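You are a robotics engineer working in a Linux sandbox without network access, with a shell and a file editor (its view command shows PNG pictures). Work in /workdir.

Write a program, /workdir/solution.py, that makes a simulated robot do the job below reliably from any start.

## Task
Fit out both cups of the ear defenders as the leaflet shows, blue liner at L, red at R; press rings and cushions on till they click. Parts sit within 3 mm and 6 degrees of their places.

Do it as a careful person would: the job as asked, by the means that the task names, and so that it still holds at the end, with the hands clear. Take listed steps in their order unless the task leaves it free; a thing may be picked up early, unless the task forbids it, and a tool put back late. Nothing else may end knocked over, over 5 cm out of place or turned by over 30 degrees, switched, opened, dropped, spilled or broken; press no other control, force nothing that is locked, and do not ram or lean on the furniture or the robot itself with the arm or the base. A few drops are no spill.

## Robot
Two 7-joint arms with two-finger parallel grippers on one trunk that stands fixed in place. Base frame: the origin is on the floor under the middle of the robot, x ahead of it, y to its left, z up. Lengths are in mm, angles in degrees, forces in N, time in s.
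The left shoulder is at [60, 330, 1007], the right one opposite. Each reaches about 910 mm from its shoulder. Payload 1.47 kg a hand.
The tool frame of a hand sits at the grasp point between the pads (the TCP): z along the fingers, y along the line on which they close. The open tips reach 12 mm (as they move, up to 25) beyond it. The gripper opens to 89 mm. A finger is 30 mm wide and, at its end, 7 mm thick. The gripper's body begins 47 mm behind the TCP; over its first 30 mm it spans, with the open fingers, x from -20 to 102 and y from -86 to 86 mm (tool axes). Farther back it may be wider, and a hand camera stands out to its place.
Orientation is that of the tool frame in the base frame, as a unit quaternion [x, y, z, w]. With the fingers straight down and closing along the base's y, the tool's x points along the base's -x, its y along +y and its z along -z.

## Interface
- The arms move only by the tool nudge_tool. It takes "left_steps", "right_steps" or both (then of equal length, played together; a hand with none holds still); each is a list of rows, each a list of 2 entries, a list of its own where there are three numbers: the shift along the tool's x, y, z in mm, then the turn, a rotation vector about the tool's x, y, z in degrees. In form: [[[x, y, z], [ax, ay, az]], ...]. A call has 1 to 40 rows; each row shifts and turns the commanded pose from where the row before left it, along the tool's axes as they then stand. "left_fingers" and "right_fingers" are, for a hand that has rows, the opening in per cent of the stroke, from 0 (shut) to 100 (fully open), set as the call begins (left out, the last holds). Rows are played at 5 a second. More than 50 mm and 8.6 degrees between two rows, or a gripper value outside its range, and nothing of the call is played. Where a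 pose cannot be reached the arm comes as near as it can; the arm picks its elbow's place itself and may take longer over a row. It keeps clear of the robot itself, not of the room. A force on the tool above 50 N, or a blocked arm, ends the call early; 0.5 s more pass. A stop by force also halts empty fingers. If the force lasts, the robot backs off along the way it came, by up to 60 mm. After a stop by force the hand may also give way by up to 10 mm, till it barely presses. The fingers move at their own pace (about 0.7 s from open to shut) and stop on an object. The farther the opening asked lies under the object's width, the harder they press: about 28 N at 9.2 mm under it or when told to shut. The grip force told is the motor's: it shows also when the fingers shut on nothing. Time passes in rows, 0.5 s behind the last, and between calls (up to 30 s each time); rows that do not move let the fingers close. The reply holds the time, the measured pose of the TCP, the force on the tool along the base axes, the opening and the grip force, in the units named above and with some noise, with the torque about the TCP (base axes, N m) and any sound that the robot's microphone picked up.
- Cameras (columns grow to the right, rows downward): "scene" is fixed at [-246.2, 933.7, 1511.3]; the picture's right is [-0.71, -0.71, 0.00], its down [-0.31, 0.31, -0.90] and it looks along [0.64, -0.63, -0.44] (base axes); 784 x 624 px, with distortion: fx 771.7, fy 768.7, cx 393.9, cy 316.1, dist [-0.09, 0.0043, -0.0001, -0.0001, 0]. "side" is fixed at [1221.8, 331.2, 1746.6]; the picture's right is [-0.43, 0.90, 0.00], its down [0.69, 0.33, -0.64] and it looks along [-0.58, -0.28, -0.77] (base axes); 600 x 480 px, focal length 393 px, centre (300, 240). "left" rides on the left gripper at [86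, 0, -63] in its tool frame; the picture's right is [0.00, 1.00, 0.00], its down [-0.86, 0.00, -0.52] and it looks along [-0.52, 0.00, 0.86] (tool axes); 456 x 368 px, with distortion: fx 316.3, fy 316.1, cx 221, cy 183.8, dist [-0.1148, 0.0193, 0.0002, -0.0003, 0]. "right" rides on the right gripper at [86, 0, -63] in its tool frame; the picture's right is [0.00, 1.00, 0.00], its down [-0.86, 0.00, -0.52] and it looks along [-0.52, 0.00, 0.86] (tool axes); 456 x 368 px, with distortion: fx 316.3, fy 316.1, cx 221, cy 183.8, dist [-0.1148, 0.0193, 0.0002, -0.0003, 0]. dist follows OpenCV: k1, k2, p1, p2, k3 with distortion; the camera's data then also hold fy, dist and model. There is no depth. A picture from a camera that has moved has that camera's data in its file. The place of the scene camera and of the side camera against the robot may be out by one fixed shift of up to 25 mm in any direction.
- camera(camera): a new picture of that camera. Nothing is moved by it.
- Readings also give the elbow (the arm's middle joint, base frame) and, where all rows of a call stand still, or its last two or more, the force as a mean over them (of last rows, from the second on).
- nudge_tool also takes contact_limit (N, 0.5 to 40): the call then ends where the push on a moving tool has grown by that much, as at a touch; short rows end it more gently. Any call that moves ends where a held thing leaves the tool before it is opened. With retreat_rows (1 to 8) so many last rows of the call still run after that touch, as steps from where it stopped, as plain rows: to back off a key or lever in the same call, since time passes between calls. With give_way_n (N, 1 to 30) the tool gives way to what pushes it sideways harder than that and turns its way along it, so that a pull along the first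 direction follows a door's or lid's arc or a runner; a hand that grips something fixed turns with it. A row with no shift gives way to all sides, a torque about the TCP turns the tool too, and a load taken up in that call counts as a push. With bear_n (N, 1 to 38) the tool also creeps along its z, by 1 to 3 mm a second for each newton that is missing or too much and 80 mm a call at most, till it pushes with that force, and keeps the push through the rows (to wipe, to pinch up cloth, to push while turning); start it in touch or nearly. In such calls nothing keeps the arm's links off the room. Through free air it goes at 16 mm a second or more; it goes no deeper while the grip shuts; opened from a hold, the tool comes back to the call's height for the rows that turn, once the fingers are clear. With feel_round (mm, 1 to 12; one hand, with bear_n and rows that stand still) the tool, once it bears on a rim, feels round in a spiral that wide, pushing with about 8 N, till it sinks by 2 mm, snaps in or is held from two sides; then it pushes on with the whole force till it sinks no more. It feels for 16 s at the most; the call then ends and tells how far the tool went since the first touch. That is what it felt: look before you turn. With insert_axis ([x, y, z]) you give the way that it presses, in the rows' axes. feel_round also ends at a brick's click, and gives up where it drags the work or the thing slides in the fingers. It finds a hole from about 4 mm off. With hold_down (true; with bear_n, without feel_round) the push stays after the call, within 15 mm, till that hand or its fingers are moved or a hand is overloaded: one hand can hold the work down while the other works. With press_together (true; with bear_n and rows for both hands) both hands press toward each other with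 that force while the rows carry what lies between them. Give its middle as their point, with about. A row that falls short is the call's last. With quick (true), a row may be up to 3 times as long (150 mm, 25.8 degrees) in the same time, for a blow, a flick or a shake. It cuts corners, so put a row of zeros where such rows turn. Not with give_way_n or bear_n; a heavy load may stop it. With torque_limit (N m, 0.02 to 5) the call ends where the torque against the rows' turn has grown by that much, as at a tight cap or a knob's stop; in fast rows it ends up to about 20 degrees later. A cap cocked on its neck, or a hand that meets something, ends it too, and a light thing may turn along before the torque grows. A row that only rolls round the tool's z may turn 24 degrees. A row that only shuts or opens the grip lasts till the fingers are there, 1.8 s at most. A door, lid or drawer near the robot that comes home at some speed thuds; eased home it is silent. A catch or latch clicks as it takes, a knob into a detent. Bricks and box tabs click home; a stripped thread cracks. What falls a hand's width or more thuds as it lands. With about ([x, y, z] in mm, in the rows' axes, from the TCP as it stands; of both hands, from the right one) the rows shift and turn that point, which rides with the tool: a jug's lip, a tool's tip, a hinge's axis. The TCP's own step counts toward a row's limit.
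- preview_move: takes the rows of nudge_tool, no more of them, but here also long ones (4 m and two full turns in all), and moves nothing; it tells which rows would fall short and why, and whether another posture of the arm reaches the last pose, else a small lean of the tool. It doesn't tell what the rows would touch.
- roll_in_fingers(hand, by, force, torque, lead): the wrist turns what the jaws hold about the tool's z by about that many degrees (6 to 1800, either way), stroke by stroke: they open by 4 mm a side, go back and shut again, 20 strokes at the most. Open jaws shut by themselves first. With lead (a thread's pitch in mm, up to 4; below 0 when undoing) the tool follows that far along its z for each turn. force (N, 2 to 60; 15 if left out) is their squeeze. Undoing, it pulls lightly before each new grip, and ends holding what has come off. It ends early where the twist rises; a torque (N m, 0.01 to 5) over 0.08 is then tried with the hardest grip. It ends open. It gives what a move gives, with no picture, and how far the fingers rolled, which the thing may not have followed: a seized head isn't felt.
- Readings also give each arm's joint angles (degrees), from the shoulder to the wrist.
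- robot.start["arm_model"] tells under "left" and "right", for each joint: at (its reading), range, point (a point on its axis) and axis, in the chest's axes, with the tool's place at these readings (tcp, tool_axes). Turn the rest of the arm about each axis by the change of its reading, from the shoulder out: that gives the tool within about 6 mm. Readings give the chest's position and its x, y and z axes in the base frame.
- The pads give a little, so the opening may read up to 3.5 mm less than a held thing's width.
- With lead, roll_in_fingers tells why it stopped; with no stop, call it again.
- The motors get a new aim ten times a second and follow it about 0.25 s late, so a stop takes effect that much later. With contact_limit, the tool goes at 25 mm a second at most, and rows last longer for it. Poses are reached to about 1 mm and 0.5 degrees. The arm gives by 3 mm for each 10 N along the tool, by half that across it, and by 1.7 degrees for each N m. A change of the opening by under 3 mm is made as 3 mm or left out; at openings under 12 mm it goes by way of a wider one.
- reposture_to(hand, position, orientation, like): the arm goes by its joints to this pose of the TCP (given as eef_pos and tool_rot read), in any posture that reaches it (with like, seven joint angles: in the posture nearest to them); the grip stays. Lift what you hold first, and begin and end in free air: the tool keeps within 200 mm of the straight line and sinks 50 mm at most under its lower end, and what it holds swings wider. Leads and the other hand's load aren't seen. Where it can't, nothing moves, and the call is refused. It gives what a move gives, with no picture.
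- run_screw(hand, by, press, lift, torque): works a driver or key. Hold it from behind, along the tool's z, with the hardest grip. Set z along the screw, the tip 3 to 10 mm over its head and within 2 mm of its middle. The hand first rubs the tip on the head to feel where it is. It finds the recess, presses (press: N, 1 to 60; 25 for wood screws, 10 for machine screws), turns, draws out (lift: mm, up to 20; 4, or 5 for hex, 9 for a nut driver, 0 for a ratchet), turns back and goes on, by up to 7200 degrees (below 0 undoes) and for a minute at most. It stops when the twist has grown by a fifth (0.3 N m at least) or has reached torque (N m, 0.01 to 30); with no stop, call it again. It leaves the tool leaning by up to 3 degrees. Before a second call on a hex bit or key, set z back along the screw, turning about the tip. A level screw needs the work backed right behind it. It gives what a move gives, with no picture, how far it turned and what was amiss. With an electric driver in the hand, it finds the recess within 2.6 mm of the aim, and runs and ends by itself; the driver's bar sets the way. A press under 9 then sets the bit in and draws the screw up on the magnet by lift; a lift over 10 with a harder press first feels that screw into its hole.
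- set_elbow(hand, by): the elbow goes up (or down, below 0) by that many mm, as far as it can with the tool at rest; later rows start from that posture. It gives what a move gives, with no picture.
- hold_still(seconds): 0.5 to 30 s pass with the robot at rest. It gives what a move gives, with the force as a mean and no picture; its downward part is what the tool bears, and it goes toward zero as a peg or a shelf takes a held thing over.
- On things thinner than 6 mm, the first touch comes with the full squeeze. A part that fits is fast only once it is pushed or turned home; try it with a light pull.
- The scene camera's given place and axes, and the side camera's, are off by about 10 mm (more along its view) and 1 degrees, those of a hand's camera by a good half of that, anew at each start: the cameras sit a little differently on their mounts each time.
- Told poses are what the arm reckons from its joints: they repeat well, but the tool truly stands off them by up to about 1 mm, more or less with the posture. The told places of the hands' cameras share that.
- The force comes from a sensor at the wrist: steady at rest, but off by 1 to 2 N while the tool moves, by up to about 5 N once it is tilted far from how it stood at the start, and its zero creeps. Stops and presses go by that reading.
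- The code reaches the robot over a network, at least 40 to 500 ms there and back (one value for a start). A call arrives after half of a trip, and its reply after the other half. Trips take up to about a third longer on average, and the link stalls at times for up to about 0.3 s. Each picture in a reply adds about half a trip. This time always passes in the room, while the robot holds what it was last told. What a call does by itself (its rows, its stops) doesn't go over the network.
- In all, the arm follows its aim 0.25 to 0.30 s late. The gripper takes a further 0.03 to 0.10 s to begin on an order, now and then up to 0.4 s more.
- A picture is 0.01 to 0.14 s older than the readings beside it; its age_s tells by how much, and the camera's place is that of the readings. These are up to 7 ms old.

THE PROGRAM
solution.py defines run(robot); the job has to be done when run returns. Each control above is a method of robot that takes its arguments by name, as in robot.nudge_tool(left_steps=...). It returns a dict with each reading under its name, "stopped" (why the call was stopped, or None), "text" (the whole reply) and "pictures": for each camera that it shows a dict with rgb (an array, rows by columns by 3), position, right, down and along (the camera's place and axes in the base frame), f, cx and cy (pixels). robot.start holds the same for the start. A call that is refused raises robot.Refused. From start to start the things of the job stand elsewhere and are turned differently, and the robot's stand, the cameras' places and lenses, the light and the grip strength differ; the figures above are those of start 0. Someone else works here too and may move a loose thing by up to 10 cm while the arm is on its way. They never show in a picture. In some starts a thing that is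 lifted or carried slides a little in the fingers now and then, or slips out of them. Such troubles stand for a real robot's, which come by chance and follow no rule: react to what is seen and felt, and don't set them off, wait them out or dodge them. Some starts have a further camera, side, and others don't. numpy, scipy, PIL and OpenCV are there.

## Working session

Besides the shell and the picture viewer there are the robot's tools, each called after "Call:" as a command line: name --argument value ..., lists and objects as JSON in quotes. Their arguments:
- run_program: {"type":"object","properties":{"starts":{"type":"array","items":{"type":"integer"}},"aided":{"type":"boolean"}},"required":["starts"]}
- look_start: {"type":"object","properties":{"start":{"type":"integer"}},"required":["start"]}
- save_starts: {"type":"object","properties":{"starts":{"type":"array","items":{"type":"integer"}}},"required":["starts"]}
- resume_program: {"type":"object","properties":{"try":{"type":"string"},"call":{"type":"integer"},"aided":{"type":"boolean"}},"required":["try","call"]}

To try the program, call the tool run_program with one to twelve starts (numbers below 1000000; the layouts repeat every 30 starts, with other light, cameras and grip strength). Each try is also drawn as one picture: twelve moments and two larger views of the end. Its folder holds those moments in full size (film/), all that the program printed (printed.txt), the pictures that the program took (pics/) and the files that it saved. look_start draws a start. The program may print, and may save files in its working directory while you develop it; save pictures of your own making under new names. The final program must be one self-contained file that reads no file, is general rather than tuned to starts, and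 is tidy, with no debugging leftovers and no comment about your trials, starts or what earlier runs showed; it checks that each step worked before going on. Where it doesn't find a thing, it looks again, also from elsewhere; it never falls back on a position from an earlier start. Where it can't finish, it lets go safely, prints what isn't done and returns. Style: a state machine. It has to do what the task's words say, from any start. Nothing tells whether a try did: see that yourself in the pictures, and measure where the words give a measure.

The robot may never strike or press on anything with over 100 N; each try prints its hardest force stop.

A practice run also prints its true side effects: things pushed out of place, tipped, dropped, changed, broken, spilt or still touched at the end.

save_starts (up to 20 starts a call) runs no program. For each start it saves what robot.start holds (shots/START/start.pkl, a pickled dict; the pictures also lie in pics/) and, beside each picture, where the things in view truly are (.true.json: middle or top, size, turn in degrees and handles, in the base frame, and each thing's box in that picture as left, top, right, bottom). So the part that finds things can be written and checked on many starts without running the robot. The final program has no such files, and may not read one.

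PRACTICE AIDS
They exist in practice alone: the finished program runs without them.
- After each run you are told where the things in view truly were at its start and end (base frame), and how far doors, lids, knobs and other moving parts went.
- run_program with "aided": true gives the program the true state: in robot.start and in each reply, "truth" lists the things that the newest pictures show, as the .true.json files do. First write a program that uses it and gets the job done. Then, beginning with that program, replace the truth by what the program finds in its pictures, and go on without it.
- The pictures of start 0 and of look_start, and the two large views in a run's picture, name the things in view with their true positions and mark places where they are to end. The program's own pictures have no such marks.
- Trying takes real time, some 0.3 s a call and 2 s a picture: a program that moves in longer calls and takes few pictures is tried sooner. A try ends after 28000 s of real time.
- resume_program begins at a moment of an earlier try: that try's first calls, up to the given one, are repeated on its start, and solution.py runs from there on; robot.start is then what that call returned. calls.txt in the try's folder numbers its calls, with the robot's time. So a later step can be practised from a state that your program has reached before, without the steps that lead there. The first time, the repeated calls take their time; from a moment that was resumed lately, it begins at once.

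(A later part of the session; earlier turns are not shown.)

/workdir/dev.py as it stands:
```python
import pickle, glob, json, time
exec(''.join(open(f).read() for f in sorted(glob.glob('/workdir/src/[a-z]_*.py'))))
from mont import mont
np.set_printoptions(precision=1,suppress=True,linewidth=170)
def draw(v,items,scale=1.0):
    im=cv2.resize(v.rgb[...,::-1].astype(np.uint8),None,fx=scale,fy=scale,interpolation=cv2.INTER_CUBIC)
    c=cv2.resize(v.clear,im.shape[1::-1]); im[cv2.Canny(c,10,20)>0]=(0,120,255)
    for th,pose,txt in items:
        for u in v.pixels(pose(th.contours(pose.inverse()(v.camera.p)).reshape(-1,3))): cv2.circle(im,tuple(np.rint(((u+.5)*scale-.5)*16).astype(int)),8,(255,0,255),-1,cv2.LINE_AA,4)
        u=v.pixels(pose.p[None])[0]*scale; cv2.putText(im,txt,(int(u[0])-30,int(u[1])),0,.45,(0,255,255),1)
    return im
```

```bash
cd /workdir && cat src/e_hand.py src/f_plan.py
```

```text
# ---------------------------------------------------------------- moving

FINGER_HALF_WIDTH = 15.0
LEANS = (20, 25, 30, 35, 40, 45)     # the fingers lean outward no more than the reach needs
SPARE_REACH = 15.0
CLEAR = TABLE + HIGHEST + 12         # empty fingers travel above this height
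STRAIGHT_ARM = [0, 10, 0, 120, 0, 30, 0]     # joint angles, with nothing rolled
STILL = [[0.0, 0.0, 0.0], [0.0, 0.0, 0.0]]


def hand_axes(heading, lean):
    """Fingers down, the camera's side toward the heading, and leaning that way."""
    return turn("z", heading) @ turn("x", 180) @ turn("y", lean)


def corner(opening):
    """The lowest corner of leaning fingers, midway between them, in the tool's frame."""
    return np.array([-FINGER_HALF_WIDTH, 0.0, finger_length(opening)])


def tips_at(point, heading, lean, opening):
    axes = hand_axes(heading, lean)
    return Pose(point - axes @ corner(opening), axes)


class Hand:
    """One arm with its gripper and camera."""

    def __init__(self, robot, side):
        self.robot, self.side, self.reply = robot, side, robot.start
        self.told_mount = self.pose.inverse() @ camera_pose(robot.start["pictures"][side])
        self.mount = self.told_mount
        self.snaps = 0
        model = robot.start["arm_model"][side]
        joints = np.array(model["point"])
        self.shoulder = joints[1] + robot.start["chest position"]
        self.span = np.linalg.norm(joints[3] - joints[1]) + np.linalg.norm(joints[4] - joints[3])
        fingers, to_tool = np.array(model["tool_axes"])[2], model["tcp"] - joints[4]
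        self.wrist_length = abs(to_tool @ fingers)
        self.wrist_offset = np.linalg.norm(np.cross(to_tool, fingers))
        self.roll_sense = math.copysign(1.0, model["axis"][6][2])
        self.outward = math.copysign(1.0, self.shoulder[1])
        self.rest_pose = Pose(self.shoulder + [560, 40 * self.outward, -70], hand_axes(0, LEANS[0]))

    def read(self, name):
        return self.reply[f"{self.side}_{name}"]

    @property
    def pose(self):
        return Pose(self.read("eef_pos"), Rotation.from_quat(self.read("tool_rot")).as_matrix())

    @property
    def opening(self):
        return float(np.clip(self.read("opening"), 0.0, STROKE))

    @property
    def tips(self):
        return self.pose(corner(self.opening))

    @property
    def holds(self):
        return self.read("grasp_force") > 0.8 and self.opening > 5

    @property
    def wound_up(self):
        """Whether upper arm or forearm have rolled so far that the arm may run into its stops."""
        joints = self.read("joint angles")
        return abs(joints[2]) > 60 or abs(joints[4]) > 75

    @property
    def elbow_swing(self):
        """How far the elbow stands out of the upright plane through shoulder and wrist."""
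        aside = np.cross(UP, self.pose((0, 0, -self.wrist_length)) - self.shoulder)
        return abs((self.read("elbow") - self.shoulder) @ aside) / np.linalg.norm(aside)

    def spare_reach(self, tips, heading, lean):
        """How far the arm is from full stretch with its finger tips at these points."""
        heading, lean = np.radians(heading), math.radians(lean)
        ahead = np.stack([np.cos(heading), np.sin(heading), 0 * heading], -1)
        fingers = math.sin(lean) * ahead - math.cos(lean) * UP
        across = math.cos(lean) * ahead + math.sin(lean) * UP
        wrist = tips + FINGER_HALF_WIDTH * across - (self.wrist_length + 20) * fingers - self.shoulder
        along = (wrist * fingers).sum(-1)
        aside = np.sqrt((wrist * wrist).sum(-1) - along * along) - self.wrist_offset
        return self.span - np.hypot(along, aside)

    def wrist_twist(self, tips, heading):
        """How far the heading lies from the way that the arm reaches out to these points."""
        arm = tips - self.shoulder
        return np.abs(wrap(heading - np.degrees(np.arctan2(arm[..., 1], arm[..., 0]))))

    def can_work(self, tips, heading, lean):
        """Whether the arm can work with its finger tips at these points and above them."""
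        able = (self.wrist_twist(tips, heading) < (105 if lean < 20 else 55)) & (np.abs(wrap(heading)) < 110)
        for rise in (0, 70):
            able &= self.spare_reach(tips + UP * rise, heading, lean) > SPARE_REACH
        return able

    def lean_for(self, *places, leans=LEANS):
        """The first lean at which the arm can work at all of these poses, or None."""
        return next((lean for lean in leans if all(self.can_work(place.p, place.yaw, lean) for place in places)), None)

    def eye_on(self, point, distance, heading=0.0):
        """The pose from which the camera has the point in the middle of its picture."""
        for lean in LEANS:
            axes = hand_axes(heading, lean)
            pose = Pose(point - axes @ self.mount((0, 0, distance)), axes)
            if self.spare_reach(pose(corner(50)), heading, lean) > SPARE_REACH:
                break
        return pose

    def play(self, rows, opening=None, **options):
        order = {f"{self.side}_steps": rows, **options}
        if opening is not None:
            order[f"{self.side}_fingers"] = float(np.clip(100 * opening / STROKE, 0, 100))
        self.reply = self.robot.nudge_tool(**order)
        self.snaps += "snap" in str(self.reply.get("heard"))
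        return self.reply["stopped"]

    def move(self, *goals, pace=35.0, opening=None, **options):
        """Go through the poses in straight lines; gives the reason if the move was stopped."""
        rows, here = [], self.pose
        for goal in goals:
            shift, swing = goal.p - here.p, spin_of(here.R.T @ goal.R)
            count = max(1, math.ceil(np.linalg.norm(shift) / pace), math.ceil(np.linalg.norm(swing) / 7))
            for i in range(count):
                axes = here.R @ spin(swing * i / count)
                rows.append([(axes.T @ shift / count).tolist(), (swing / count).tolist()])
            here = goal
        rows += [STILL] * 2
        for i in range(0, len(rows), 40):
            if self.play(rows[i:i + 40], opening, **options):
                break
        return self.reply["stopped"]

    def is_at(self, goal, within):
        off = self.pose.inverse() @ goal
        return np.linalg.norm(off.p) <= within and np.linalg.norm(spin_of(off.R)) < 0.5 + within / 2

    def go(self, *goals, within=3.0, **options):
        """Move, and make up for what is left over; tells whether the hand got there."""
        goal = goals[-1]
        stopped = self.move(*goals, **options)
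        if not stopped and not self.is_at(goal, within) and self.is_at(goal, 15):
            stopped = self.move(goal, pace=10)
        return not stopped and self.is_at(goal, within + 1)

    def rise_to(self, height, pace=20.0):
        """Lift the finger tips straight up to that height, unless they are above it."""
        for _ in range(3):
            if height - self.tips[2] < 3 or not self.move(self.pose.shifted(UP * (height - self.tips[2])), pace=pace):
                break

    def raise_elbow(self):
        """Keep the elbow up: left alone, it drifts out to the side, where a wall may be."""
        if self.elbow_swing > 50:
            with suppress(self.robot.Refused):
                self.reply = self.robot.set_elbow(hand=self.side, by=120)

    def cross(self, goal, **options):
        """Travel above everything to a pose in free air; tells whether the hand got there."""
        self.rise_to(CLEAR)
        self.raise_elbow()
        if self.go(goal, **options):
            return True
        self.rest()
        return self.go(goal, **options)

    def sink(self, depth, force=4.0, pace=4.0):
        """Go straight down by up to depth; tells whether something pushed back on the way."""
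        return bool(self.move(self.pose.shifted(-UP * depth), pace=pace, contact_limit=force))

    def bear(self, force):
        """Push straight down with that force, from a touch."""
        self.play([STILL] * 12, bear_n=force, insert_axis=(self.pose.R.T @ -UP).tolist())

    def come_down(self, goal, opening):
        """Travel to above a pose and lower the hand to it with care; tells whether it got there."""
        rise = max(0.0, CLEAR - goal(corner(opening))[2])
        return (self.cross(goal.shifted(UP * rise), opening=opening, within=1.5)
                and not self.sink(self.pose.p[2] - goal.p[2], pace=5))

    def grip(self, opening):
        self.play([STILL] * 3, opening)

    def turn_out(self):
        """Roll the hand half round, so that its camera is on the far side, and take it to its rest."""
        way = -math.copysign(1.0, self.read("joint angles")[6]) * self.roll_sense
        self.raise_elbow()
        start = self.pose
        halfway = [start.p[0], *(start.p[1:] + self.rest_pose.p[1:]) / 2]
        self.go(Pose(halfway, hand_axes(start.yaw + 90 * way, 0)), self.rest_pose)
        self.rest()

    def rest(self):
        """Withdraw to in front of the shoulder, and there unwind the arm if it needs it."""
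        if not self.is_at(self.rest_pose, 5):
            self.rise_to(CLEAR + 30)
            self.raise_elbow()
            self.go(self.rest_pose)
        self.raise_elbow()
        if self.wound_up or not self.is_at(self.rest_pose, 5):
            self.reply = self.robot.reposture_to(
                hand=self.side, position=self.rest_pose.p.tolist(),
                orientation=Rotation.from_matrix(self.rest_pose.R).as_quat().tolist(), like=STRAIGHT_ARM)

    def look(self):
        picture = self.robot.camera(camera=self.side)["pictures"][self.side]
        # The camera's axes are told more finely than the tool's.
        tool = Pose(self.pose.p, camera_pose(picture).R @ self.told_mount.R.T)
        return View(picture, tool, self.opening, self.mount)

    def look_at(self, point, distance, heading=0.0, opening=STROKE):
        self.cross(self.eye_on(point, distance, heading), opening=opening)
        return self.look()


# ---------------------------------------------------------------- planning

def on_table(x, y):
    return np.array([x, y, TABLE])


@dataclass
class Grip:
    """A way to take a part."""
    hand: Hand
    style: tuple                 # how the planner came by it
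    tool: Pose                   # in the part's frame
    way_in: np.ndarray           # the direction from which the hand comes
    opening: float
    shut: float
    cost: float


class GripPlanner:
    """Finds the ways to take a part for which the fingers have room."""

    TWISTS = range(-90, 91, 15)                      # of the hand against the part
    ALONGS = (-8, 4, 16, 22, 28, -22, -36, -48)      # of the fingers' lowest corner, from the part's middle
    RISES = (0, 3, -7)                               # of that corner, over its usual height
    PLAIN = ("sides", 0, -8, 0)                      # the one grip in which a part is set on its cup
    MOST_ROLL = 30.0
    WALL = 19.0                                      # from a ring's or cushion's side to its hole
    OFFS = np.arange(-4.0, 15.0)                     # of a finger from the part

    # Points on the outside of a finger, and under the gripper's body, from the finger's tip.
    FINGER = np.array([(x, y, -up) for x in np.linspace(-FINGER_HALF_WIDTH, FINGER_HALF_WIDTH, 5)
                       for y, up in ((0, 0), (3.5, 0), (7, 0), (8.5, 10), (10, 20), (14, 35), (26, 50))])
    BODY = np.array([(x, y, -68) for x in (-20, 20, 60, 100) for y in np.linspace(-80, 80, 9)])

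    def __init__(self, kind, part, relief):
        self.kind, self.part, self.relief = kind, part, relief
        self.edge = oval(kind.length / 2, kind.width / 2, 0, 180)

    def grips(self, hand, cup):
        return filter(None, itertools.chain(self.side_grips(hand, cup), self.face_grips(hand)))

    def side_grips(self, hand, cup):
        """Grips that close in the part's plane. Those along it lean as far as the cup needs, too."""
        for twist in self.TWISTS:
            frame = Pose.level(0, 0, 0, twist)
            x, y, z = (self.part @ frame).R[:, 1]
            heading, roll = math.degrees(math.atan2(-x, y)), math.degrees(math.asin(z))
            place = Pose.level(*self.part.p, heading)
            lean = twist == 0 and hand.lean_for(place, cup) or hand.lean_for(place, leans=(*LEANS, 12))
            if lean is None or abs(roll) > self.MOST_ROLL:
                continue
            upright = turn("z", heading) @ turn("x", roll)
            axes = (self.part @ frame).R.T @ upright @ hand_axes(0, lean)
            ahead = math.copysign(1.0, axes[0, 2])
            for along, rise in itertools.product(self.ALONGS, self.RISES):
                lowest = np.array([ahead * along, 0, self.kind.hold + rise])
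                tips = frame @ Pose(lowest + ahead * FINGER_HALF_WIDTH * axes[:, 0], axes)
                for name, faces, width, cost in self.holds(tips, abs(twist) <= 15 and along == self.ALONGS[0]):
                    style = (name, twist, along, rise)
                    cost += 10 * (style != self.PLAIN) + 0.08 * abs(twist) + 0.2 * abs(roll) + 3 * (rise != 0)
                    shut = width - self.kind.squeeze * max(1.0, width / self.kind.width) ** 1.5
                    yield self.lay_out(hand, style, tips, upright[:, 2], faces, width, shut, cost)

    def holds(self, tips, over_hole):
        """What fingers with their tips there can close on, as its name, faces, width and cost."""
        firm, brushed = (self.between(tips, self.edge[:, :3] + UP * self.kind.height * share) for share in (0.62, 1))
        if firm is None or brushed is None:
            return
        slope = 1 - np.min((self.edge[firm[0], 3:5] @ tips.R[:2, 1]) ** 2)
        low, high = min(firm[1][0], brushed[1][0]), max(firm[1][1], brushed[1][1])
        width = float(np.ptp(firm[1]))
        if slope < 0.4:
            yield "sides", (low, high), width, 20 * (1 + self.kind.clicks) * slope + high - low - width
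        if self.kind.clicks and over_hole:
            yield "left wall", (low, low + self.WALL), self.WALL, 0.0
            yield "right wall", (high - self.WALL, high), self.WALL, 0.0

    def face_grips(self, hand):
        """Grips on the two faces of a part that leans steeply, at its raised edge."""
        kind, part, normal = self.kind, self.part, self.part.R[:, 2]
        heading = wrap(math.degrees(math.atan2(normal[1], normal[0])) + 90, 180)
        lean = hand.lean_for(Pose.level(*part.p, heading), leans=(12, *LEANS))
        if lean is None or part.tilt < self.MOST_ROLL:
            return
        body = np.vstack([self.edge[:, :3] * scale + UP * z for scale in np.linspace(0.3, 1, 15) for z in (0, kind.height)])
        top = max(part(kind.outline * [1, 1, 0.5]), key=lambda point: point[2])
        side = math.copysign(1.0, normal @ turn("z", heading)[:, 1])
        for roll, depth in itertools.product((10, 20, self.MOST_ROLL), (19, 15, 11, 8)):
            upright = turn("z", heading) @ turn("x", side * roll)
            tips = part.inverse() @ Pose(top - upright[:, 2] * depth, upright @ hand_axes(0, lean))
            cost = 12 + 0.15 * abs(90 - part.tilt - roll) + 0.5 * (19 - depth)
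            yield self.lay_out(hand, ("faces", roll, depth), tips, upright[:, 2], self.between(tips, body)[1],
                               kind.height, max(0.0, kind.height - 12), cost)

    @staticmethod
    def between(tips, points):
        """Of the points that lie between the fingers, the two outermost: their numbers and places; or None."""
        local = tips.inverse()(points)
        covered = np.flatnonzero((np.abs(local[:, 0]) < FINGER_HALF_WIDTH) & (local[:, 2] < 0))
        if len(covered) < 4:
            return None
        ends = covered[[local[covered, 1].argmin(), local[covered, 1].argmax()]]
        return ends, local[ends, 1]

    def lay_out(self, hand, style, tips, way_in, faces, width, shut, cost):
        """The grip whose fingers close on these faces, or None if they have no room on the way in."""
        span, length = faces[1] - faces[0], finger_length(width if self.kind is RING else shut)
        gaps = []
        for face, side in zip(faces, (-1, 1)):
            shifts = np.column_stack([0 * self.OFFS, face + side * self.OFFS, finger_length(span + 2 * self.OFFS) - length])
            points = (self.part @ tips)(self.FINGER * [1, side, 1] + shifts[:, None])
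            blocked = np.any([self.relief.leeway(points + back * way_in) < 1 for back in (0, 12, 25)], axis=(0, 2))
            gaps.append(min(self.OFFS[blocked].min(initial=self.OFFS[-1]) - 0.5, STROKE - span))
        offs = np.clip(0.4 * np.array(gaps), 1.2, 5.5)
        tool = tips @ Pose((0, (sum(faces) - offs[0] + offs[1]) / 2, -length))
        if min(gaps) < 1.5 or self.relief.leeway((self.part @ tool)(self.BODY + UP * length)).min() < 4:
            return None
        cost += sum(0.25 * max(10 - gap, 0) ** 2 for gap in gaps)
        return Grip(hand, style, tool, way_in, float(span + offs.sum()), shut, float(cost))


class SlidePlanner:
    """Plans how to slide the defenders by their band till they face the robot, within both arms' reach.

    It works on a grid of the poses (x, y, heading) round the present one.
    """

    SHIFTS = (np.arange(-260, 41, 10.0), np.arange(-160, 161, 10.0), np.arange(-132, 133, 6.0))
    GRIPS = (-63, -42, -21, 0, 21, 42, 63)       # round the band from its crown
    GRIP_HEIGHT = TRAY_RIM + 2
    FINGERS = [(x, y, 0) for x in (0, 13, 26) for y in (-22, 22)]    # the places that open fingers take up

    def __init__(self, hands, defenders, room, edge):
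        self.hands, self.defenders, self.room, self.edge = hands, defenders, room, edge
        self.start = tuple(int(np.abs(shifts).argmin()) for shifts in self.SHIFTS)
        dx, dy, dyaw = np.meshgrid(*self.SHIFTS, indexing="ij")
        self.x, self.y, self.yaw = defenders.p[0] + dx, defenders.p[1] + dy, defenders.yaw + dyaw
        self.effort = np.hypot(np.hypot(dx, dy), dyaw)

    def placed(self, x, y, z):
        """Where a point of the defenders is in each of the grid's poses."""
        cos, sin = np.cos(np.radians(self.yaw)), np.sin(np.radians(self.yaw))
        return np.stack([self.x + cos * x - sin * y, self.y + sin * x + cos * y, 0 * cos + TABLE + z], -1)

    def awkwardness(self, lean, spare, heading):
        """By how much the cups lie too far for that lean, and the defenders are turned too much."""
        least = np.min([hand.spare_reach(self.placed(CUP_X, side * CUP_Y, z), self.yaw, lean)
                        for hand in self.hands for side in (1, -1) for z in (CUP_RIM, CUP_RIM + 70)], axis=0)
        return np.maximum(spare - least, 0) + np.maximum(np.abs(wrap(self.yaw)) - heading, 0)

    def is_needed(self):
        return self.awkwardness(30, SPARE_REACH + 3, 25)[self.start] > 0

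    def clearance(self):
        """How far the defenders keep from other things and from hanging over the table's edge."""
        least = np.inf
        for x, y, _ in np.vstack(defenders_tops()):
            points = self.placed(x, y, 0)
            overhang = 40 if x < BAND_X - 10 else 0
            least = np.minimum(least, np.minimum(self.room(points), points[..., 0] - self.edge + overhang))
        return least

    def grips(self):
        """All ways to hold the band: hand, grip in the defenders' frame, lean, and where it serves."""
        for hand, angle, flip, lean in itertools.product(self.hands, self.GRIPS, (90, -90), (12, 30)):
            grip = Pose.level(BAND_X, 0, self.GRIP_HEIGHT, angle) @ Pose.level(-BAND_RADIUS, 0, 0, flip)
            grip = grip @ Pose((-12, 0, 0))
            tips, heading = self.placed(*grip.p), self.yaw + grip.yaw
            serves = hand.can_work(tips, heading, lean)
            if serves[self.start] and self.room((self.defenders @ grip)(self.FINGERS)).min() > 4:
                yield hand, grip, lean, serves, hand.wrist_twist(tips, heading)

    def plan(self):
        """The hand, grip and lean, and the defenders' poses on the way; None if nothing is to be won."""
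        clearance = self.clearance()
        free = clearance >= min(6.0, clearance[self.start])
        cost = self.awkwardness(20, SPARE_REACH + 8, 6) + 0.03 * self.effort + 0.7 * np.maximum(16 - clearance, 0)
        best = cost[self.start] - 3, None
        for hand, grip, lean, serves, twist in self.grips():
            regions = ndimage.label(free & serves, np.ones((3, 3, 3)))[0]
            allowed = regions == regions[self.start]
            total = np.where(allowed, cost + 0.02 * (twist + twist[self.start] + lean), np.inf)
            if total.min() < best[0]:
                best = total.min(), (hand, grip, lean, allowed, np.unravel_index(total.argmin(), total.shape))
        if best[1] is None:
            return None
        hand, grip, lean, allowed, goal = best[1]
        cells = self.way(goal, np.where(allowed, 1 + 0.5 * np.maximum(16 - clearance, 0), np.inf))
        return hand, grip, lean, [Pose.level(self.x[c], self.y[c], TABLE, self.yaw[c]) for c in cells]

    def way(self, goal, toll):
        """The cheapest chain of cells from the start to the goal, given what each costs to enter."""
        steps = np.array(list(np.ndindex(3, 3, 3))) - 1
        queue, came_from = [(0.0, self.start, None)], {}
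        while goal not in came_from:
            spent, cell, before = heapq.heappop(queue)
            if cell in came_from:
                continue
            came_from[cell] = before
            for step in steps[((steps + cell >= 0) & (steps + cell < toll.shape)).all(axis=1)]:
                after = tuple(step + cell)
                if after not in came_from and np.isfinite(toll[after]):
                    heapq.heappush(queue, (spent + toll[after] * math.hypot(*step), after, cell))
        cells = [goal]
        while came_from[cells[-1]] != self.start:
            cells.append(came_from[cells[-1]])
        return cells[::-1]
```

```bash
cd /workdir && cat dbg.py lg.sh sum.sh t20.py res.py ed.py; ./lg.sh 020_start53 18 40 200
```

```text
# ---- development logging (not part of the final program)
import pickle as _pk, time as _tm, traceback as _tb
_DROP=0; _RNG={}; _PLAN={}; _TR=[None]; _EXTRA=False; _LOG=[]; _VIEWS=[]; _J=[]
np.set_printoptions(precision=1,suppress=True,linewidth=200)
def _ps(p): return 'None' if p is None else f"{p.p} y{p.yaw:.1f} t{p.tilt:.1f}"
_play=Hand.play; _look=Hand.look
def _p(self,rows,opening=None,**o):
    if _DROP and _JOB and _J[-1] in('carry','set_in') and opening is None and not o and len(rows)>4:
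        j=_JOB[0]; rng=_RNG.setdefault(j.done,np.random.default_rng(int(abs(j.trays[0].p[1])*10)+j.done))
        if j.done not in _PLAN: _PLAN[j.done]=('carry' if rng.random()<_DROP else 'set_in',rng.random())
        st,fr=_PLAN[j.done]; lat=np.linalg.norm((np.sum([r[0] for r in rows],axis=0)@self.pose.R.T)[:2])
        if st==_J[-1] and lat>30:
            _PLAN[j.done]=('',0); k=(len(rows)-2)*fr; part=[[list(np.multiply(x,k%1)) for x in rows[int(k)]]]
            _play(self,rows[:int(k)]+part); _play(self,[STILL]*3,self.opening+25)
            _LOG.append(f'## DROP at {j.defenders.inverse()(self.tips)}'); self.reply['stopped']='dropped'; return 'dropped'
    r=_play(self,rows,opening,**o); q=self.reply
    extra={k:v for k,v in q.items() if not k.startswith(('left','right','chest','stop')) and k not in('clock','text','pictures','truth')}
    _LOG.append(f"  {q['clock']:.0f} {self.side[0]} n{len(rows)} {'' if opening is None else 'o%.0f'%opening} {' '.join(f'{k[0]}{k[1]}{x:g}' for k,x in o.items() if np.isscalar(x))} {self.tips} y{self.pose.yaw:.0f} l{180-self.pose.tilt:.0f} op{self.read('opening')} g{self.read('grasp_force')} F{np.round(self.read('contact_force')).astype(int)} j{np.round(self.read('joint angles')).astype(int)} e{self.read('elbow')[1]:.0f} {'STOP '+str(r)[8:75] if r else ''} {extra or ''}")
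    return r
def _l(self):
    v=_look(self); v.index=len(_VIEWS)
    _VIEWS.append(dict(told=(self.told_mount.p,self.told_mount.R),picture=v.picture,tool=(v.tool.p,v.tool.R),opening=v.opening,mount=(self.mount.p,self.mount.R),side=self.side,t=self.reply['clock'],line=len(_LOG),state=_J[-1] if _J else None,job=_snap()))
    tr=_TR[0]; _VIEWS[-1]['truth']=tr
    _LOG.append(f"  picture {v.index}")
    return v
_JOB=[]
def _snap():
    j=_JOB[0]; f=lambda p: None if p is None else (p.p,p.R)
    return dict(done=j.done,on_cup=j.on_cup,defenders=f(j.defenders),part=f(j.part),in_hand=f(j.in_hand),sides=j.sides,trays=[f(t) for t in j.trays],loose=[(KINDS.index(k),f(p)) for k,p in j.loose])
Hand.play=_p; Hand.look=_l
def _wrap(cls,name,after):
    f=getattr(cls,name)
    def g(self,*a,**k):
        r=f(self,*a,**k); t=after(self,r,*a)
        if t: _LOG.append('## '+t)
        return r
    g.__name__=name; setattr(cls,name,g)
def _state(name):
    f=getattr(Job,name)
    def g(self):
        _JOB[:]=[self]
        if _EXTRA and name=='carry' and _J[-1]=='pick': _J.append('gripped'); self.hand.look()
        _J.append(name); _LOG.append(f'== {self.done} {name}'); return f(self)
    g.__name__=name; setattr(Job,name,g)
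for _n in 'prepare survey find_defenders arrange choose_part search_part approach size_up pick put_down carry set_in recover make_room check press finish'.split():
    if hasattr(Job,_n): _state(_n)
_find=View.find
def _f(self,thing,*a,**k):
    r=_find(self,thing,*a,**k); self.merit=r[0][0] if r else -1; return r
View.find=_f
_wrap(View,'find_near',lambda s,r,th,g,*a:None if _J[-1]=='survey' or g[0].p[2]>752 and _J[-1] in('carry','set_in','check') else f"near m{s.merit:.2f} "+('None' if r is None else f"{_ps(r)} d {(g[0].inverse()@r).p} {spin_of((g[0].inverse()@r).R)}"))
_wrap(View,'confirm',lambda s,r,th,e,o:'conf '+('None' if r is None else 'same' if r is e else f'{(e.inverse()@r).p} {spin_of((e.inverse()@r).R)}')+' '+' '.join('-' if p is None else '%.2f'%(s.likeness(th,p,1)**.5*s.agreement(th,p)) for p in (e,*o)))
_fa=find_askew
def find_askew(*a):
    l,p=_fa(*a); _LOG.append(f'## askew {l:.2f} {p((0,0,a[1].level/2))} y{wrap(p.yaw,180):.0f} t{p.tilt:.0f}'+_truth(a[2])); return l,p
def _truth(p):
    T=_TR[0] or []; T=T.get('things',[]) if isinstance(T,dict) else T
    t=[x for x in T if 'defenders' not in x['name'] and 'centre' in x and apart(x['centre'],p)<45]
    return ' TRUE '+' '.join(f"{x['name'][-4:]}{x['centre']} y{wrap(x['yaw']+90,180):.0f} t{x['tilt']}" for x in t) if t else ''
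_grips=GripPlanner.grips
_min=min
def min(*a,**k):
    r=_min(*a,**k)
    if isinstance(r,Grip): _LOG.append(f'## grip {r.hand.side} {r.style} cost {r.cost:.1f} open {r.opening:.0f} shut {r.shut:.0f} of {_ps(_JOB[0].part)}')
    return r
_wrap(Job,'take_stock',lambda s,r,*a:'stock '+' '.join(f"{k.name[:3]}{p.p[:2].round().astype(int)}" for k,p in s.loose)+' trays '+' '.join(f"{t.p[:2].round().astype(int)}" for t in s.trays))
_wrap(Job,'find_defenders',lambda s,r:f'defenders {_ps(s.defenders)} {s.sides}')
_wrap(Job,'free_place',lambda s,r,*a:f'free place {r}')
_wrap(Job,'calibrate',lambda s,r:f'mount {r} {(s.hand.told_mount.inverse()@s.hand.mount).p} {10*spin_of((s.hand.told_mount.inverse()@s.hand.mount).R)}')
_wrap(SlidePlanner,'plan',lambda s,r:'plan '+('None' if r is None else f'{r[0].side} lean {r[2]} to {_ps(r[3][-1])}'))
_wrap(Hand,'cross',lambda s,r,*a:None if r else 'CROSS FAILED')
_wrap(Hand,'go',lambda s,r,*a:None if r else f'GO FAILED {(s.pose.inverse()@a[-1]).p} {spin_of((s.pose.inverse()@a[-1]).R)}')
_print=print
def print(*a):
    t=' '.join(str(x) for x in a); _LOG.append('>> '+t)
    if 'is home' not in t and 'Not done' not in t: _print(t)
_run=run
def run(robot):
    t=_tm.process_time(); rp=robot.reposture_to
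    def _rp(**k):
        r=rp(**k); _LOG.append(f"  REPOSTURE {k['hand']} {r['clock']:.0f} j{np.round(r[k['hand']+'_joint angles']).astype(int)} {r['stopped']}"); return r
    def _el(**k):
        r=robot.set_elbow(**k); _LOG.append(f"  ELBOW {k['hand']} {r['clock']:.0f} j{np.round(r[k['hand']+'_joint angles']).astype(int)} e{r[k['hand']+'_elbow'][1]:.0f} {r['stopped']}"); return r
    def _cam(**k):
        r=robot.camera(**k); _TR[0]=r.get('truth'); return r
    class RB:
        def __getattr__(s,n): return _rp if n=='reposture_to' else _el if n=='set_elbow' else _cam if n=='camera' else getattr(robot,n)
    try: _run(RB())
    except Exception: _LOG.append(_tb.format_exc()); raise
    finally:
        _LOG.append(f'cpu {_tm.process_time()-t:.0f}')
        open('log.txt','w').write('\n'.join(_LOG)+'\n'); _pk.dump(_VIEWS,open('views.pkl','wb'))
#!/bin/bash
# compact log: lg.sh run from to width
sed -n "${2:-1},${3:-\$}p" runs/$1*/log.txt | sed -E "s/in row ([0-9]+) \((left|right) hand\)/\1/; s/: the force on the tool changed.{0,22}/ touch/; s/\[ +/[/g; s/ +\]/]/g; s/ +/ /g" | cut -c1-${4:-150}
#!/bin/bash
# sum.sh NNN : only what was unusual in each try of that run
for d in runs/$1_start*; do r=$(basename $d); echo "=== $r el $(grep -c ELBOW $d/log.txt) maxe $(grep -oE ' e-?[0-9]+' $d/log.txt | tr -d ' e-' | sort -n | tail -1) $(grep -E '^cpu' $d/log.txt)"
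awk '/^== /{st=$3} (st=="press"||st=="check") && /held thing left/{next} {print}' $d/log.txt > /tmp/l_$r.txt; mkdir -p /tmp/runs/$r; mv /tmp/l_$r.txt /tmp/runs/$r/log.txt
(cd /tmp; /workdir/s2.sh $r) | sed -E 's/^0 prepare 0 survey( p[0-9]+){12} 0 fd( p[0-9]+)+( 0 fd( p[0-9]+)+)? //' | grep -v -E '^(p[0-9]+ )?[0-9] approach p[0-9]+ [0-9] pick p[0-9]+ [0-9] carry p[0-9]+ [0-9] set_in p[0-9]+ [0-9] check p[0-9]+ [0-9] press [0-9] check p[0-9]+ \| >> The|^8 finish' | sed -E 's/; the commanded.*//; s/the held thing left the tool/LEFT/' | cut -c1-250
grep -E "passed its limit|blocked|leant" $d/log.txt | cut -c1-60 | head -3
done
from vw import *
import sys
def mk(V,i):
    class R: 
        start=pickle.load(open('shots/0/start.pkl','rb')); Refused=RuntimeError
    job=Job(R); j=V[i].d['job']; P=lambda t: None if t is None else Pose(*t)
    job.done,job.on_cup,job.sides=j['done'],j['on_cup'],j['sides']
    job.defenders,job.part,job.in_hand=P(j['defenders']),P(j['part']),P(j['in_hand'])
    job.trays=[P(t) for t in j['trays']]; job.loose=[(KINDS[k],P(p)) for k,p in j.get('loose',[])]
    return job
if __name__=='__main__':
    V=views(sys.argv[1]); ims=[]
    for i in eval(sys.argv[2]):
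        v=V[i]; job=mk(V,i); nxt=mk(V,min(i+1,len(V)-1)); items=[(job.looks(),nxt.defenders,'')]
        if job.in_hand: items.append((job.kind.shape if job.kind is RING else job.kind.shape.narrowed(v.opening/job.kind.width),v.tool@job.in_hand,''))
        im=draw(v,items,float(sys.argv[4])); cv2.putText(im,str(i),(5,25),0,.9,(0,255,255),2); ims.append(im)
    mont(ims,'view/a.png',int(sys.argv[3]),1)
"""res.py run picture code_file_or_state : build solution.py that resumes at that picture"""
import sys,pickle,glob,os,numpy as np
run,idx,what=sys.argv[1],int(sys.argv[2]),sys.argv[3]
V=pickle.load(open(f'runs/{run}/views.pkl','rb')); d=V[idx]
call=[int(l.split()[0]) for l in open(f'runs/{run}/calls.txt') if l.split()[-1]=='camera'][-len(V):][idx]
M={v['side']:(v['told'],v['mount']) for v in V[:idx+1]}
M.update(V[0].get('mounts',{}))
S=dict(job=d['job'],M=M,side=d['side'])
src=''.join(open(f).read() for f in sorted(glob.glob('src/[a-z]_*.py')))
code=open(what).read() if os.path.exists(what) else f'def exp(job):\n    return job.{what}\n'
hook=f'''
import pickle as _pk0
_S=_pk0.loads({pickle.dumps(S)!r})
{code}
def run(robot):
    robot.start['pictures']={{s:dict(position=[0,0,0],right=[1,0,0],down=[0,1,0],along=[0,0,1]) for s in ('left','right')}}
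    job=Job(robot); P=lambda t: None if t is None else Pose(*t); j=_S['job']
    for h in job.hands: h.told_mount,h.mount=map(P,_S['M'][h.side])
    job.hand=job.hands[_S['side']=='right']
    job.done,job.on_cup,job.sides=j['done'],j['on_cup'],j['sides']
    job.defenders,job.part,job.in_hand=P(j['defenders']),P(j['part']),P(j['in_hand'])
    job.trays=[P(t) for t in j['trays']]; job.loose=[(KINDS[k],P(p)) for k,p in j.get('loose',[])]
    _JOB[:]=[job]; _J.append('exp')
    def prepare(): return exp(job)
    job.prepare=prepare
    job.run()
'''
open('solution.py','w').write(src+hook+open('dbg.py').read())
print('resume',run,'call',call)
def sub(f,a,b,n=1):
    f='/workdir/'+f; s=open(f).read(); assert s.count(a)==n,(f,a,s.count(a)); open(f,'w').write(s.replace(a,b))
def between(f,a,b,new):
    f='/workdir/'+f; s=open(f).read(); assert s.count(a)==1,(f,a,s.count(a)); i=s.index(a); j=s.index(b,i+len(a)); open(f,'w').write(s[:i]+new+s[j:])
 picture 5
## stock blu[558 217] red[563 312] dam[667 304] dam[661 211] trays [614 261]
## mount True [3.5 -3.8 -13.2] [0.9 1.2 1.]
 45 l n6 [610.3 369.6 921.1] y0 l20 op88.8 g0.0 F[0 0 0] j[36 9 -41 120 13 34 -14] e307 
 47 r n7 o89 [662.2 -269.5 1007.] y0 l20 op88.8 g0.0 F[0 -1 0] j[28 13 -25 100 5 48 3] e-296 
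 picture 6
 53 r n7 o89 [572.8 -217.6 871.3] y0 l20 op88.8 g0.0 F[0 0 0] j[35 8 -22 129 -4 24 17] e-295 
 picture 7
 56 r n8 o89 [579.4 -287.3 870.] y38 l20 op88.8 g0.0 F[0 0 1] j[17 8 -14 126 26 32 -56] e-315 
 picture 8
 60 r n13 o89 [579. -257.8 869.9] y-38 l20 op88.8 g0.1 F[1 0 0] j[44 12 -34 124 -15 34 61] e-280 
 picture 9
 62 r n8 o89 [573.7 -326.7 869.9] y-0 l20 op88.8 g0.0 F[0 0 0] j[28 6 -27 132 6 22 -4] e-315 
 picture 10
 70 r n7 o89 [586.4 -271.7 1005.] y0 l20 op88.8 g0.0 F[0 0 0] j[31 -3 -24 117 -5 45 10] e-330 
 picture 11
## stock cla[661 -225] cus[555 -226] cla[662 -321] cus[556 -322] blu[558 217] red[563 312] dam[667 304] dam[661 211] trays [609 -273] [614 261]
## mount True [3.3 1.1 -3.] [0.1 -2.4 -5.7]
== 0 find_defenders
 74 r n11 o89 [682.3 2.6 1004.4] y0 l20 op88.8 g0.0 F[0 0 0] j[40 38 -16 62 1 63 29] e-199 
 picture 12
## stock dam[661 210] cla[662 -225] cus[554 -228] cla[662 -321] cus[556 -322] blu[558 217] red[563 312] dam[667 304] trays [609 -273] [614 261]
## defenders [669.7 6.9 750.] y9.3 t0.0 {'L': 1, 'R': -1}
```

```bash
cd /workdir && ./lg.sh 020_start53 41 175 190; cat vw.py
```

```text
== 0 arrange
== 0 choose_part
 80 r n14 [610.2 -370.3 920.4] y-0 l20 op88.8 g0.0 F[0 0 0] j[18 8 -23 120 8 33 -11] e-322 
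 84 l n11 o89 [649. 73.6 829.1] y9 l20 op88.8 g0.0 F[1 -1 0] j[55 37 -34 100 14 32 28] e173 
 picture 13
## near m0.53 [670.2 6.7 750.] y9.4 t0.0 d [0.4 -0.4 0.] [0. 0. 0.]
== 0 approach
 ELBOW left 85 j[50 35 -28 100 7 32 32] e187 None
 87 l n7 o89 [623.3 213.6 826.1] y0 l20 op88.8 g0.1 F[0 -1 0] j[34 22 -22 119 10 21 7] e258 
 picture 14
## stock dam[668 304] dam[662 210] blu[558 217] cla[662 -225] cus[554 -228] cla[662 -321] cus[556 -322] red[563 312] trays [609 -273] [614 261]
== 0 pick
## grip left ('sides', 0, -8, 0) cost 0.0 open 67 shut 42 of [662.3 210.2 754.] y-6.6 t0.0
 91 l n3 o67 [653.1 211.4 821.] y-6 l20 op66.9 g0.1 F[0 0 0] j[28 26 -17 113 13 23 -3] e262 
 94 l n10 co4 [653.6 210.6 785.3] y-6 l20 op66.9 g0.1 F[0 0 0] j[26 30 -15 113 14 19 -5] e258 
 picture 15
## near m0.58 [662.6 209.9 754.] y-6.8 t0.0 d [0.4 -0.3 0.] [0. 0. -0.2]
 95 l n3 [652.9 211.9 782.4] y-7 l20 op66.9 g0.0 F[0 -1 1] j[26 30 -15 114 14 18 -5] e258 
 98 l n9 co3 [652.9 211.2 762.9] y-7 l20 op66.9 g0.1 F[1 -1 0] j[25 32 -13 114 15 15 -6] e255 
 100 l n3 o42 [654.3 210.8 758.8] y-7 l20 op42.4 g7.8 F[0 -1 0] j[25 32 -13 113 16 16 -6] e256 
== 0 carry
 102 l n6 [654.4 210.2 799.4] y-7 l20 op41.6 g0.0 F[1 -1 0] j[27 28 -15 113 13 21 -4] e261 STOP 6: the held thing left the tool; the commanded p 
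 picture 16
## conf [8.6 2.1 1.] [-0.2 -3.8 -6.] 0.10 0.59 0.78
== 0 recover
== 0 search_part
 104 l n4 [654.4 210.3 820.7] y-7 l20 op41.6 g0.2 F[1 -1 0] j[28 25 -16 113 12 23 -3] e265 
 106 l n7 o89 [650.9 214.5 995.8] y0 l20 op88.8 g0.1 F[1 -1 0] j[33 13 -22 101 1 47 11] e286 
 picture 17
## stock blu[557 217] red[564 311] dam[667 304] dam[661 211] cla[662 -225] cus[554 -228] cla[662 -321] cus[556 -322] trays [614 260] [609 -273]
== 0 choose_part
== 0 approach
 110 l n7 o89 [623.4 214.6 827.3] y-0 l20 op88.8 g0.1 F[0 -1 0] j[30 21 -18 120 6 21 8] e268 
 picture 18
## stock dam[668 304] blu[558 217] dam[663 211] red[564 311] cla[662 -225] cus[554 -228] cla[662 -321] cus[556 -322] trays [614 260] [609 -273]
== 0 pick
## grip left ('sides', 0, -8, 0) cost 0.0 open 67 shut 42 of [662.9 211. 754.] y-6.7 t0.0
 114 l n3 o67 [653.5 212.3 820.5] y-7 l20 op66.9 g0.2 F[0 -1 0] j[24 25 -13 113 8 23 -1] e270 
 116 l n10 co4 [653.8 212.3 784.8] y-7 l20 op66.9 g0.1 F[1 -1 0] j[25 30 -13 113 12 18 -3] e262 
 picture 19
## near m0.61 [662.2 210.7 754.] y-7.2 t0.0 d [-0.6 -0.4 0.] [0. 0. -0.5]
 118 l n3 [653. 211.3 782.7] y-7 l20 op66.9 g0.1 F[1 -1 0] j[24 30 -12 114 12 17 -4] e263 
 121 l n9 co3 [652.9 212.1 762.8] y-7 l20 op66.9 g0.1 F[0 0 0] j[23 32 -12 113 13 16 -4] e260 
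 123 l n3 o42 [653.6 212.1 758.8] y-7 l19 op42.9 g6.3 F[1 -1 0] j[23 32 -11 113 13 16 -5] e262 
== 0 carry
 125 l n6 [653.6 212.7 800.] y-7 l20 op41.9 g0.1 F[1 0 0] j[24 27 -13 113 11 21 -3] e267 STOP 6: the held thing left the tool; the commanded p 
 picture 20
## conf [10.1 0.5 2.4] [-0.3 -6.5 -6.] 0.08 0.08 0.70
== 0 recover
== 0 search_part
 127 l n4 [653.7 213.1 821.1] y-7 l20 op41.9 g0.0 F[1 -1 0] j[25 25 -14 113 10 24 -2] e270 
 130 l n7 o89 [649.8 216.6 995.5] y-0 l20 op88.3 g0.0 F[1 -1 0] j[30 12 -20 102 0 47 11] e290 
 picture 21
## stock blu[557 217] red[563 311] dam[668 304] dam[662 211] cla[662 -225] cus[554 -228] cla[662 -321] cus[556 -322] trays [614 260] [609 -273]
== 0 choose_part
== 0 approach
 133 l n7 o89 [624. 214.8 827.7] y0 l20 op88.3 g0.0 F[1 0 0] j[28 21 -16 119 3 21 12] e271 
 picture 22
## stock dam[668 304] blu[559 217] dam[662 211] red[563 311] cla[662 -225] cus[554 -228] cla[662 -321] cus[556 -322] trays [614 260] [609 -273]
== 0 pick
## grip left ('sides', 0, 4, 0) cost 10.1 open 67 shut 42 of [662.4 211. 754.] y-5.4 t0.0
 137 l n4 o67 [664.4 210.3 820.8] y-6 l20 op66.4 g0.1 F[1 -1 0] j[22 27 -11 110 6 24 2] e272 
 140 l n10 co4 [665.1 210.6 784.7] y-6 l20 op66.4 g0.0 F[0 0 0] j[23 31 -12 110 10 19 0] e264 
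 picture 23
## near m0.64 [662.3 210.6 754.] y-5.6 t0.0 d [-0.1 -0.4 0.] [0. 0. -0.2]
 142 l n3 [664.9 210.5 782.7] y-6 l20 op66.4 g0.0 F[1 -1 0] j[23 31 -12 110 10 19 0] e264 
 144 l n9 co3 [664.5 210. 763.4] y-6 l20 op66.4 g0.0 F[0 -1 0] j[22 34 -11 110 10 17 0] e261 
 146 l n3 o42 [665.5 210.1 759.5] y-6 l20 op43.5 g4.4 F[0 0 2] j[22 34 -10 111 10 16 -1] e263 
== 0 put_down
## free place [658.1 209.9 754.]
 148 l n3 [665.8 209.7 767.9] y-6 l20 op43.5 g4.3 F[1 -1 0] j[22 32 -11 111 10 17 0] e263 
 149 l n3 [661.4 210.3 768.7] y-0 l20 op43.5 g4.2 F[1 -1 0] j[26 32 -15 111 9 18 7] e253 
 151 l n5 co3 [661.6 209.9 760.1] y-0 l20 op43.5 g4.6 F[1 -1 0] j[26 34 -14 111 10 17 6] e252 
 152 l n3 o67 [660.1 209.9 764.2] y-0 l20 op67.2 g0.0 F[0 -1 0] j[26 34 -14 111 10 17 6] e252 
== 0 find_defenders
 154 l n5 [660.1 210.2 820.7] y-0 l20 op67.2 g0.1 F[0 -1 0] j[28 27 -17 111 7 24 8] e260 
 157 l n10 o89 [641.8 10.2 995.5] y0 l20 op88.8 g0.1 F[1 -1 0] j[45 27 -18 80 -2 56 31] e216 
 picture 24
## stock blu[560 216] dam[657 211] cla[662 -223] cus[553 -229] dam[668 304] red[563 311] cla[662 -321] cus[556 -322] trays [614 260] [609 -273]
## defenders [669.3 7.1 750.] y9.1 t0.0 {'L': 1, 'R': -1}
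== 0 arrange
== 0 choose_part
 162 l n8 o89 [650.3 75.2 828.2] y9 l20 op88.8 g0.0 F[1 -1 0] j[44 34 -21 99 0 32 37] e202 
 picture 25
## near m0.54 [670.2 7.3 750.] y9.4 t0.0 d [0.9 0. 0.] [0. 0. 0.2]
== 0 approach
 165 l n7 o89 [618.7 213.5 826.2] y-0 l20 op88.8 g0.1 F[1 -1 0] j[29 21 -16 121 2 20 12] e271 
 picture 26
## stock dam[668 304] blu[557 216] dam[658 210] cla[662 -223] cus[553 -229] red[563 311] cla[662 -321] cus[556 -322] trays [614 260] [609 -273]
== 0 pick
## grip left ('sides', 0, -22, 0) cost 10.8 open 67 shut 41 of [658.1 209.6 754.] y0.2 t0.0
 168 l n3 o67 [634.4 210.1 820.7] y0 l20 op66.9 g0.0 F[1 -1 0] j[27 23 -15 117 3 21 11] e269 
 171 l n10 co4 [634.3 210.4 785.1] y0 l20 op66.9 g0.1 F[1 -1 0] j[26 27 -14 118 5 17 11] e263 
 picture 27
## near m-1.00 None
== 0 approach
 173 l n4 [635.5 210.2 821.2] y0 l20 op66.9 g0.1 F[1 -1 0] j[27 23 -15 117 3 22 12] e269 
 174 l n3 o89 [620.7 213.5 827.6] y0 l20 op88.8 g0.0 F[1 -1 0] j[28 21 -16 120 2 20 12] e272 
 picture 28
## stock dam[670 238] dam[668 304] blu[558 217] cla[662 -223] cus[553 -229] red[563 311] cla[662 -321] cus[556 -322] trays [614 260] [609 -273]
== 0 approach
 177 l n3 o89 [632.1 241.6 828.9] y-0 l20 op88.8 g0.0 F[1 -1 0] j[24 22 -15 119 4 21 8] e280 
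 picture 29
## stock dam[668 304] blu[560 216] dam[670 238] cla[662 -223] cus[553 -229] red[563 311] cla[662 -321] cus[556 -322] trays [614 260] [609 -273]
== 0 pick
## grip left ('sides', -15, 16, 0) cost 14.0 open 65 shut 40 of [669.9 237.8 754.] y-0.7 t0.0
 181 l n5 o65 [684.8 235.9 821.1] y-16 l20 op64.8 g0.2 F[0 0 1] j[12 29 -4 106 10 26 -15] e294 
 184 l n10 co4 [685.3 235.8 784.4] y-16 l20 op64.8 g0.0 F[1 -1 1] j[11 33 -3 106 11 21 -16] e292 
 picture 30
## near m0.64 [670.3 238. 754.] y-0.4 t0.0 d [0.4 0.2 0.] [0. 0. 0.3]
 186 l n3 [685.2 235.8 782.6] y-16 l20 op64.8 g0.1 F[0 -1 0] j[11 33 -3 106 11 21 -16] e292 
 188 l n9 co3 [684.1 235.5 762.6] y-15 l20 op64.8 g0.0 F[1 -1 1] j[11 35 -3 107 11 18 -16] e291 
 190 l n3 o40 [685.6 235.2 760.1] y-15 l20 op38.7 g21.1 F[-1 -1 3] j[11 35 -3 107 11 19 -16] e291 
== 0 put_down
## free place [661.1 218.9 754.]
 192 l n3 [686.1 235.6 767.7] y-15 l20 op42.9 g5.4 F[0 0 0] j[11 34 -3 107 11 19 -15] e291 
 194 l n4 [676.1 218.9 769.8] y-5 l20 op42.9 g5.4 F[1 -1 0] j[20 34 -10 109 10 18 -1] e267 
 196 l n5 co3 [676.4 219. 761.] y-5 l20 op42.9 g5.5 F[0 -1 0] j[20 35 -10 108 10 18 -1] e266 
 197 l n3 o65 [675.1 219.2 764.7] y-5 l20 op64.8 g0.0 F[1 -1 1] j[20 35 -10 108 10 18 -1] e266 
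== 0 find_defenders
 199 l n5 [674.5 218.5 821.3] y-5 l20 op65.3 g0.2 F[1 -1 1] j[24 28 -14 108 10 24 -1] e268 
 202 l n10 o89 [640.8 10.8 994.7] y0 l20 op88.8 g0.1 F[0 -1 0] j[45 27 -18 81 -2 56 31] e217 
 picture 31
## stock dam[662 219] cus[553 -228] cla[662 -223] blu[561 206] dam[668 304] red[563 311] cla[662 -321] cus[556 -322] trays [614 260] [609 -273]
## defenders [669.2 7.2 750.] y9.2 t0.0 {'L': 1, 'R': -1}
== 0 arrange
== 0 choose_part
 207 l n8 o89 [649.4 75.3 827.9] y9 l20 op88.8 g0.0 F[1 -1 0] j[42 34 -19 99 -2 32 38] e207 
 picture 32
## near m0.44 [670.3 6.8 750.] y9.4 t0.0 d [1. -0.6 0.] [0. 0. 0.2]
== 0 approach
 209 l n7 o89 [624.1 222.6 826.7] y0 l20 op88.8 g0.1 F[1 -1 0] j[25 21 -14 120 2 20 12] e277 
 picture 33
## stock dam[668 304] blu[559 217] dam[663 218] cus[553 -228] cla[662 -223] red[563 311] cla[662 -321] cus[556 -322] trays [614 260] [609 -273]
== 0 pick
from dev import *
import sys
def views(run):
    f=(glob.glob(f'runs/{run}/views.pkl') or glob.glob(f'runs/{run}*/views.pkl'))[0]; out=[]
    for i,d in enumerate(pickle.load(open(f,'rb'))):
        v=View(d['picture'],Pose(*d['tool']),d['opening'],Pose(*d['mount'])); v.d=d; v.index=i; out.append(v)
    return out
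if __name__=='__main__':
    V=views(sys.argv[1]); ids=[i for i in eval(sys.argv[2]) if i<len(V)]; ims=[]
    for i in ids:
        im=V[i].rgb[...,::-1].astype(np.uint8).copy(); cv2.putText(im,str(i),(5,25),0,.9,(0,255,255),2); ims.append(im)
    mont(ims,'view/a.png',int(sys.argv[3]) if len(sys.argv)>3 else 5,float(sys.argv[4]) if len(sys.argv)>4 else .7)
def calviews(s,run='006'):
    V=views(f'{run}_start{s}')
    for v in V: v.set_mount(Pose(*pickle.load(open(f'runs/{run}_start{s}/mount_{v.d["side"]}.pkl','rb'))))
    return V
def top(v,F,z,half=(130,120),step=.35,grid=20):
    pix,xs,ys=v.plan(F@Pose((0,0,z)),half,step); im=v.read(v.rgb,pix,cv2.INTER_CUBIC)[::-1,::-1,::-1].clip(0,255).astype(np.uint8).copy()
    to=lambda x,y:(int(round((ys[-1]-y)/step)),int(round((xs[-1]-x)/step)))
    if grid:
      for x in range(-200,201,grid):
        for y in range(-200,201,grid): cv2.circle(im,to(x,y),1,(255,255,0) if x and y else (0,0,255),-1)
    return im,to
```

```bash
cd /workdir && ./lg.sh 020_start50 1 48 190 | grep -E '##|==|picture'
```

```text
== 0 prepare
== 0 survey
 picture 0
 picture 1
 picture 2
 picture 3
 picture 4
 picture 5
## stock blu[594 217] red[598 311] dam[702 305] dam[697 211] trays [648 261]
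## mount True [-13.8 -0.9 -0.1] [1. 0.7 2.3]
 picture 6
 picture 7
 picture 8
 picture 9
 picture 10
 picture 11
## stock cus[594 -355] cus[585 -259] cla[691 -251] cla[699 -346] blu[594 217] red[598 311] dam[702 305] dam[697 211] trays [648 261]
## mount True [-0.9 0.4 2.2] [2.9 4.5 -4.7]
== 0 find_defenders
 picture 12
## stock blu[594 216] cla[692 -249] cus[584 -263] cus[594 -355] cla[699 -346] red[598 311] dam[702 305] trays [648 261]
## defenders [691.2 -35.8 750.] y104.3 t0.0 {'L': 1, 'R': -1}
== 0 arrange
## plan right lean 12 to [641.2 -25.8 750.] y2.3 t0.0
 picture 13
## near m0.50 [690.7 -36.2 750.] y104.3 t0.0 d [-0.3 0.6 0.] [0. 0. -0.1]
```

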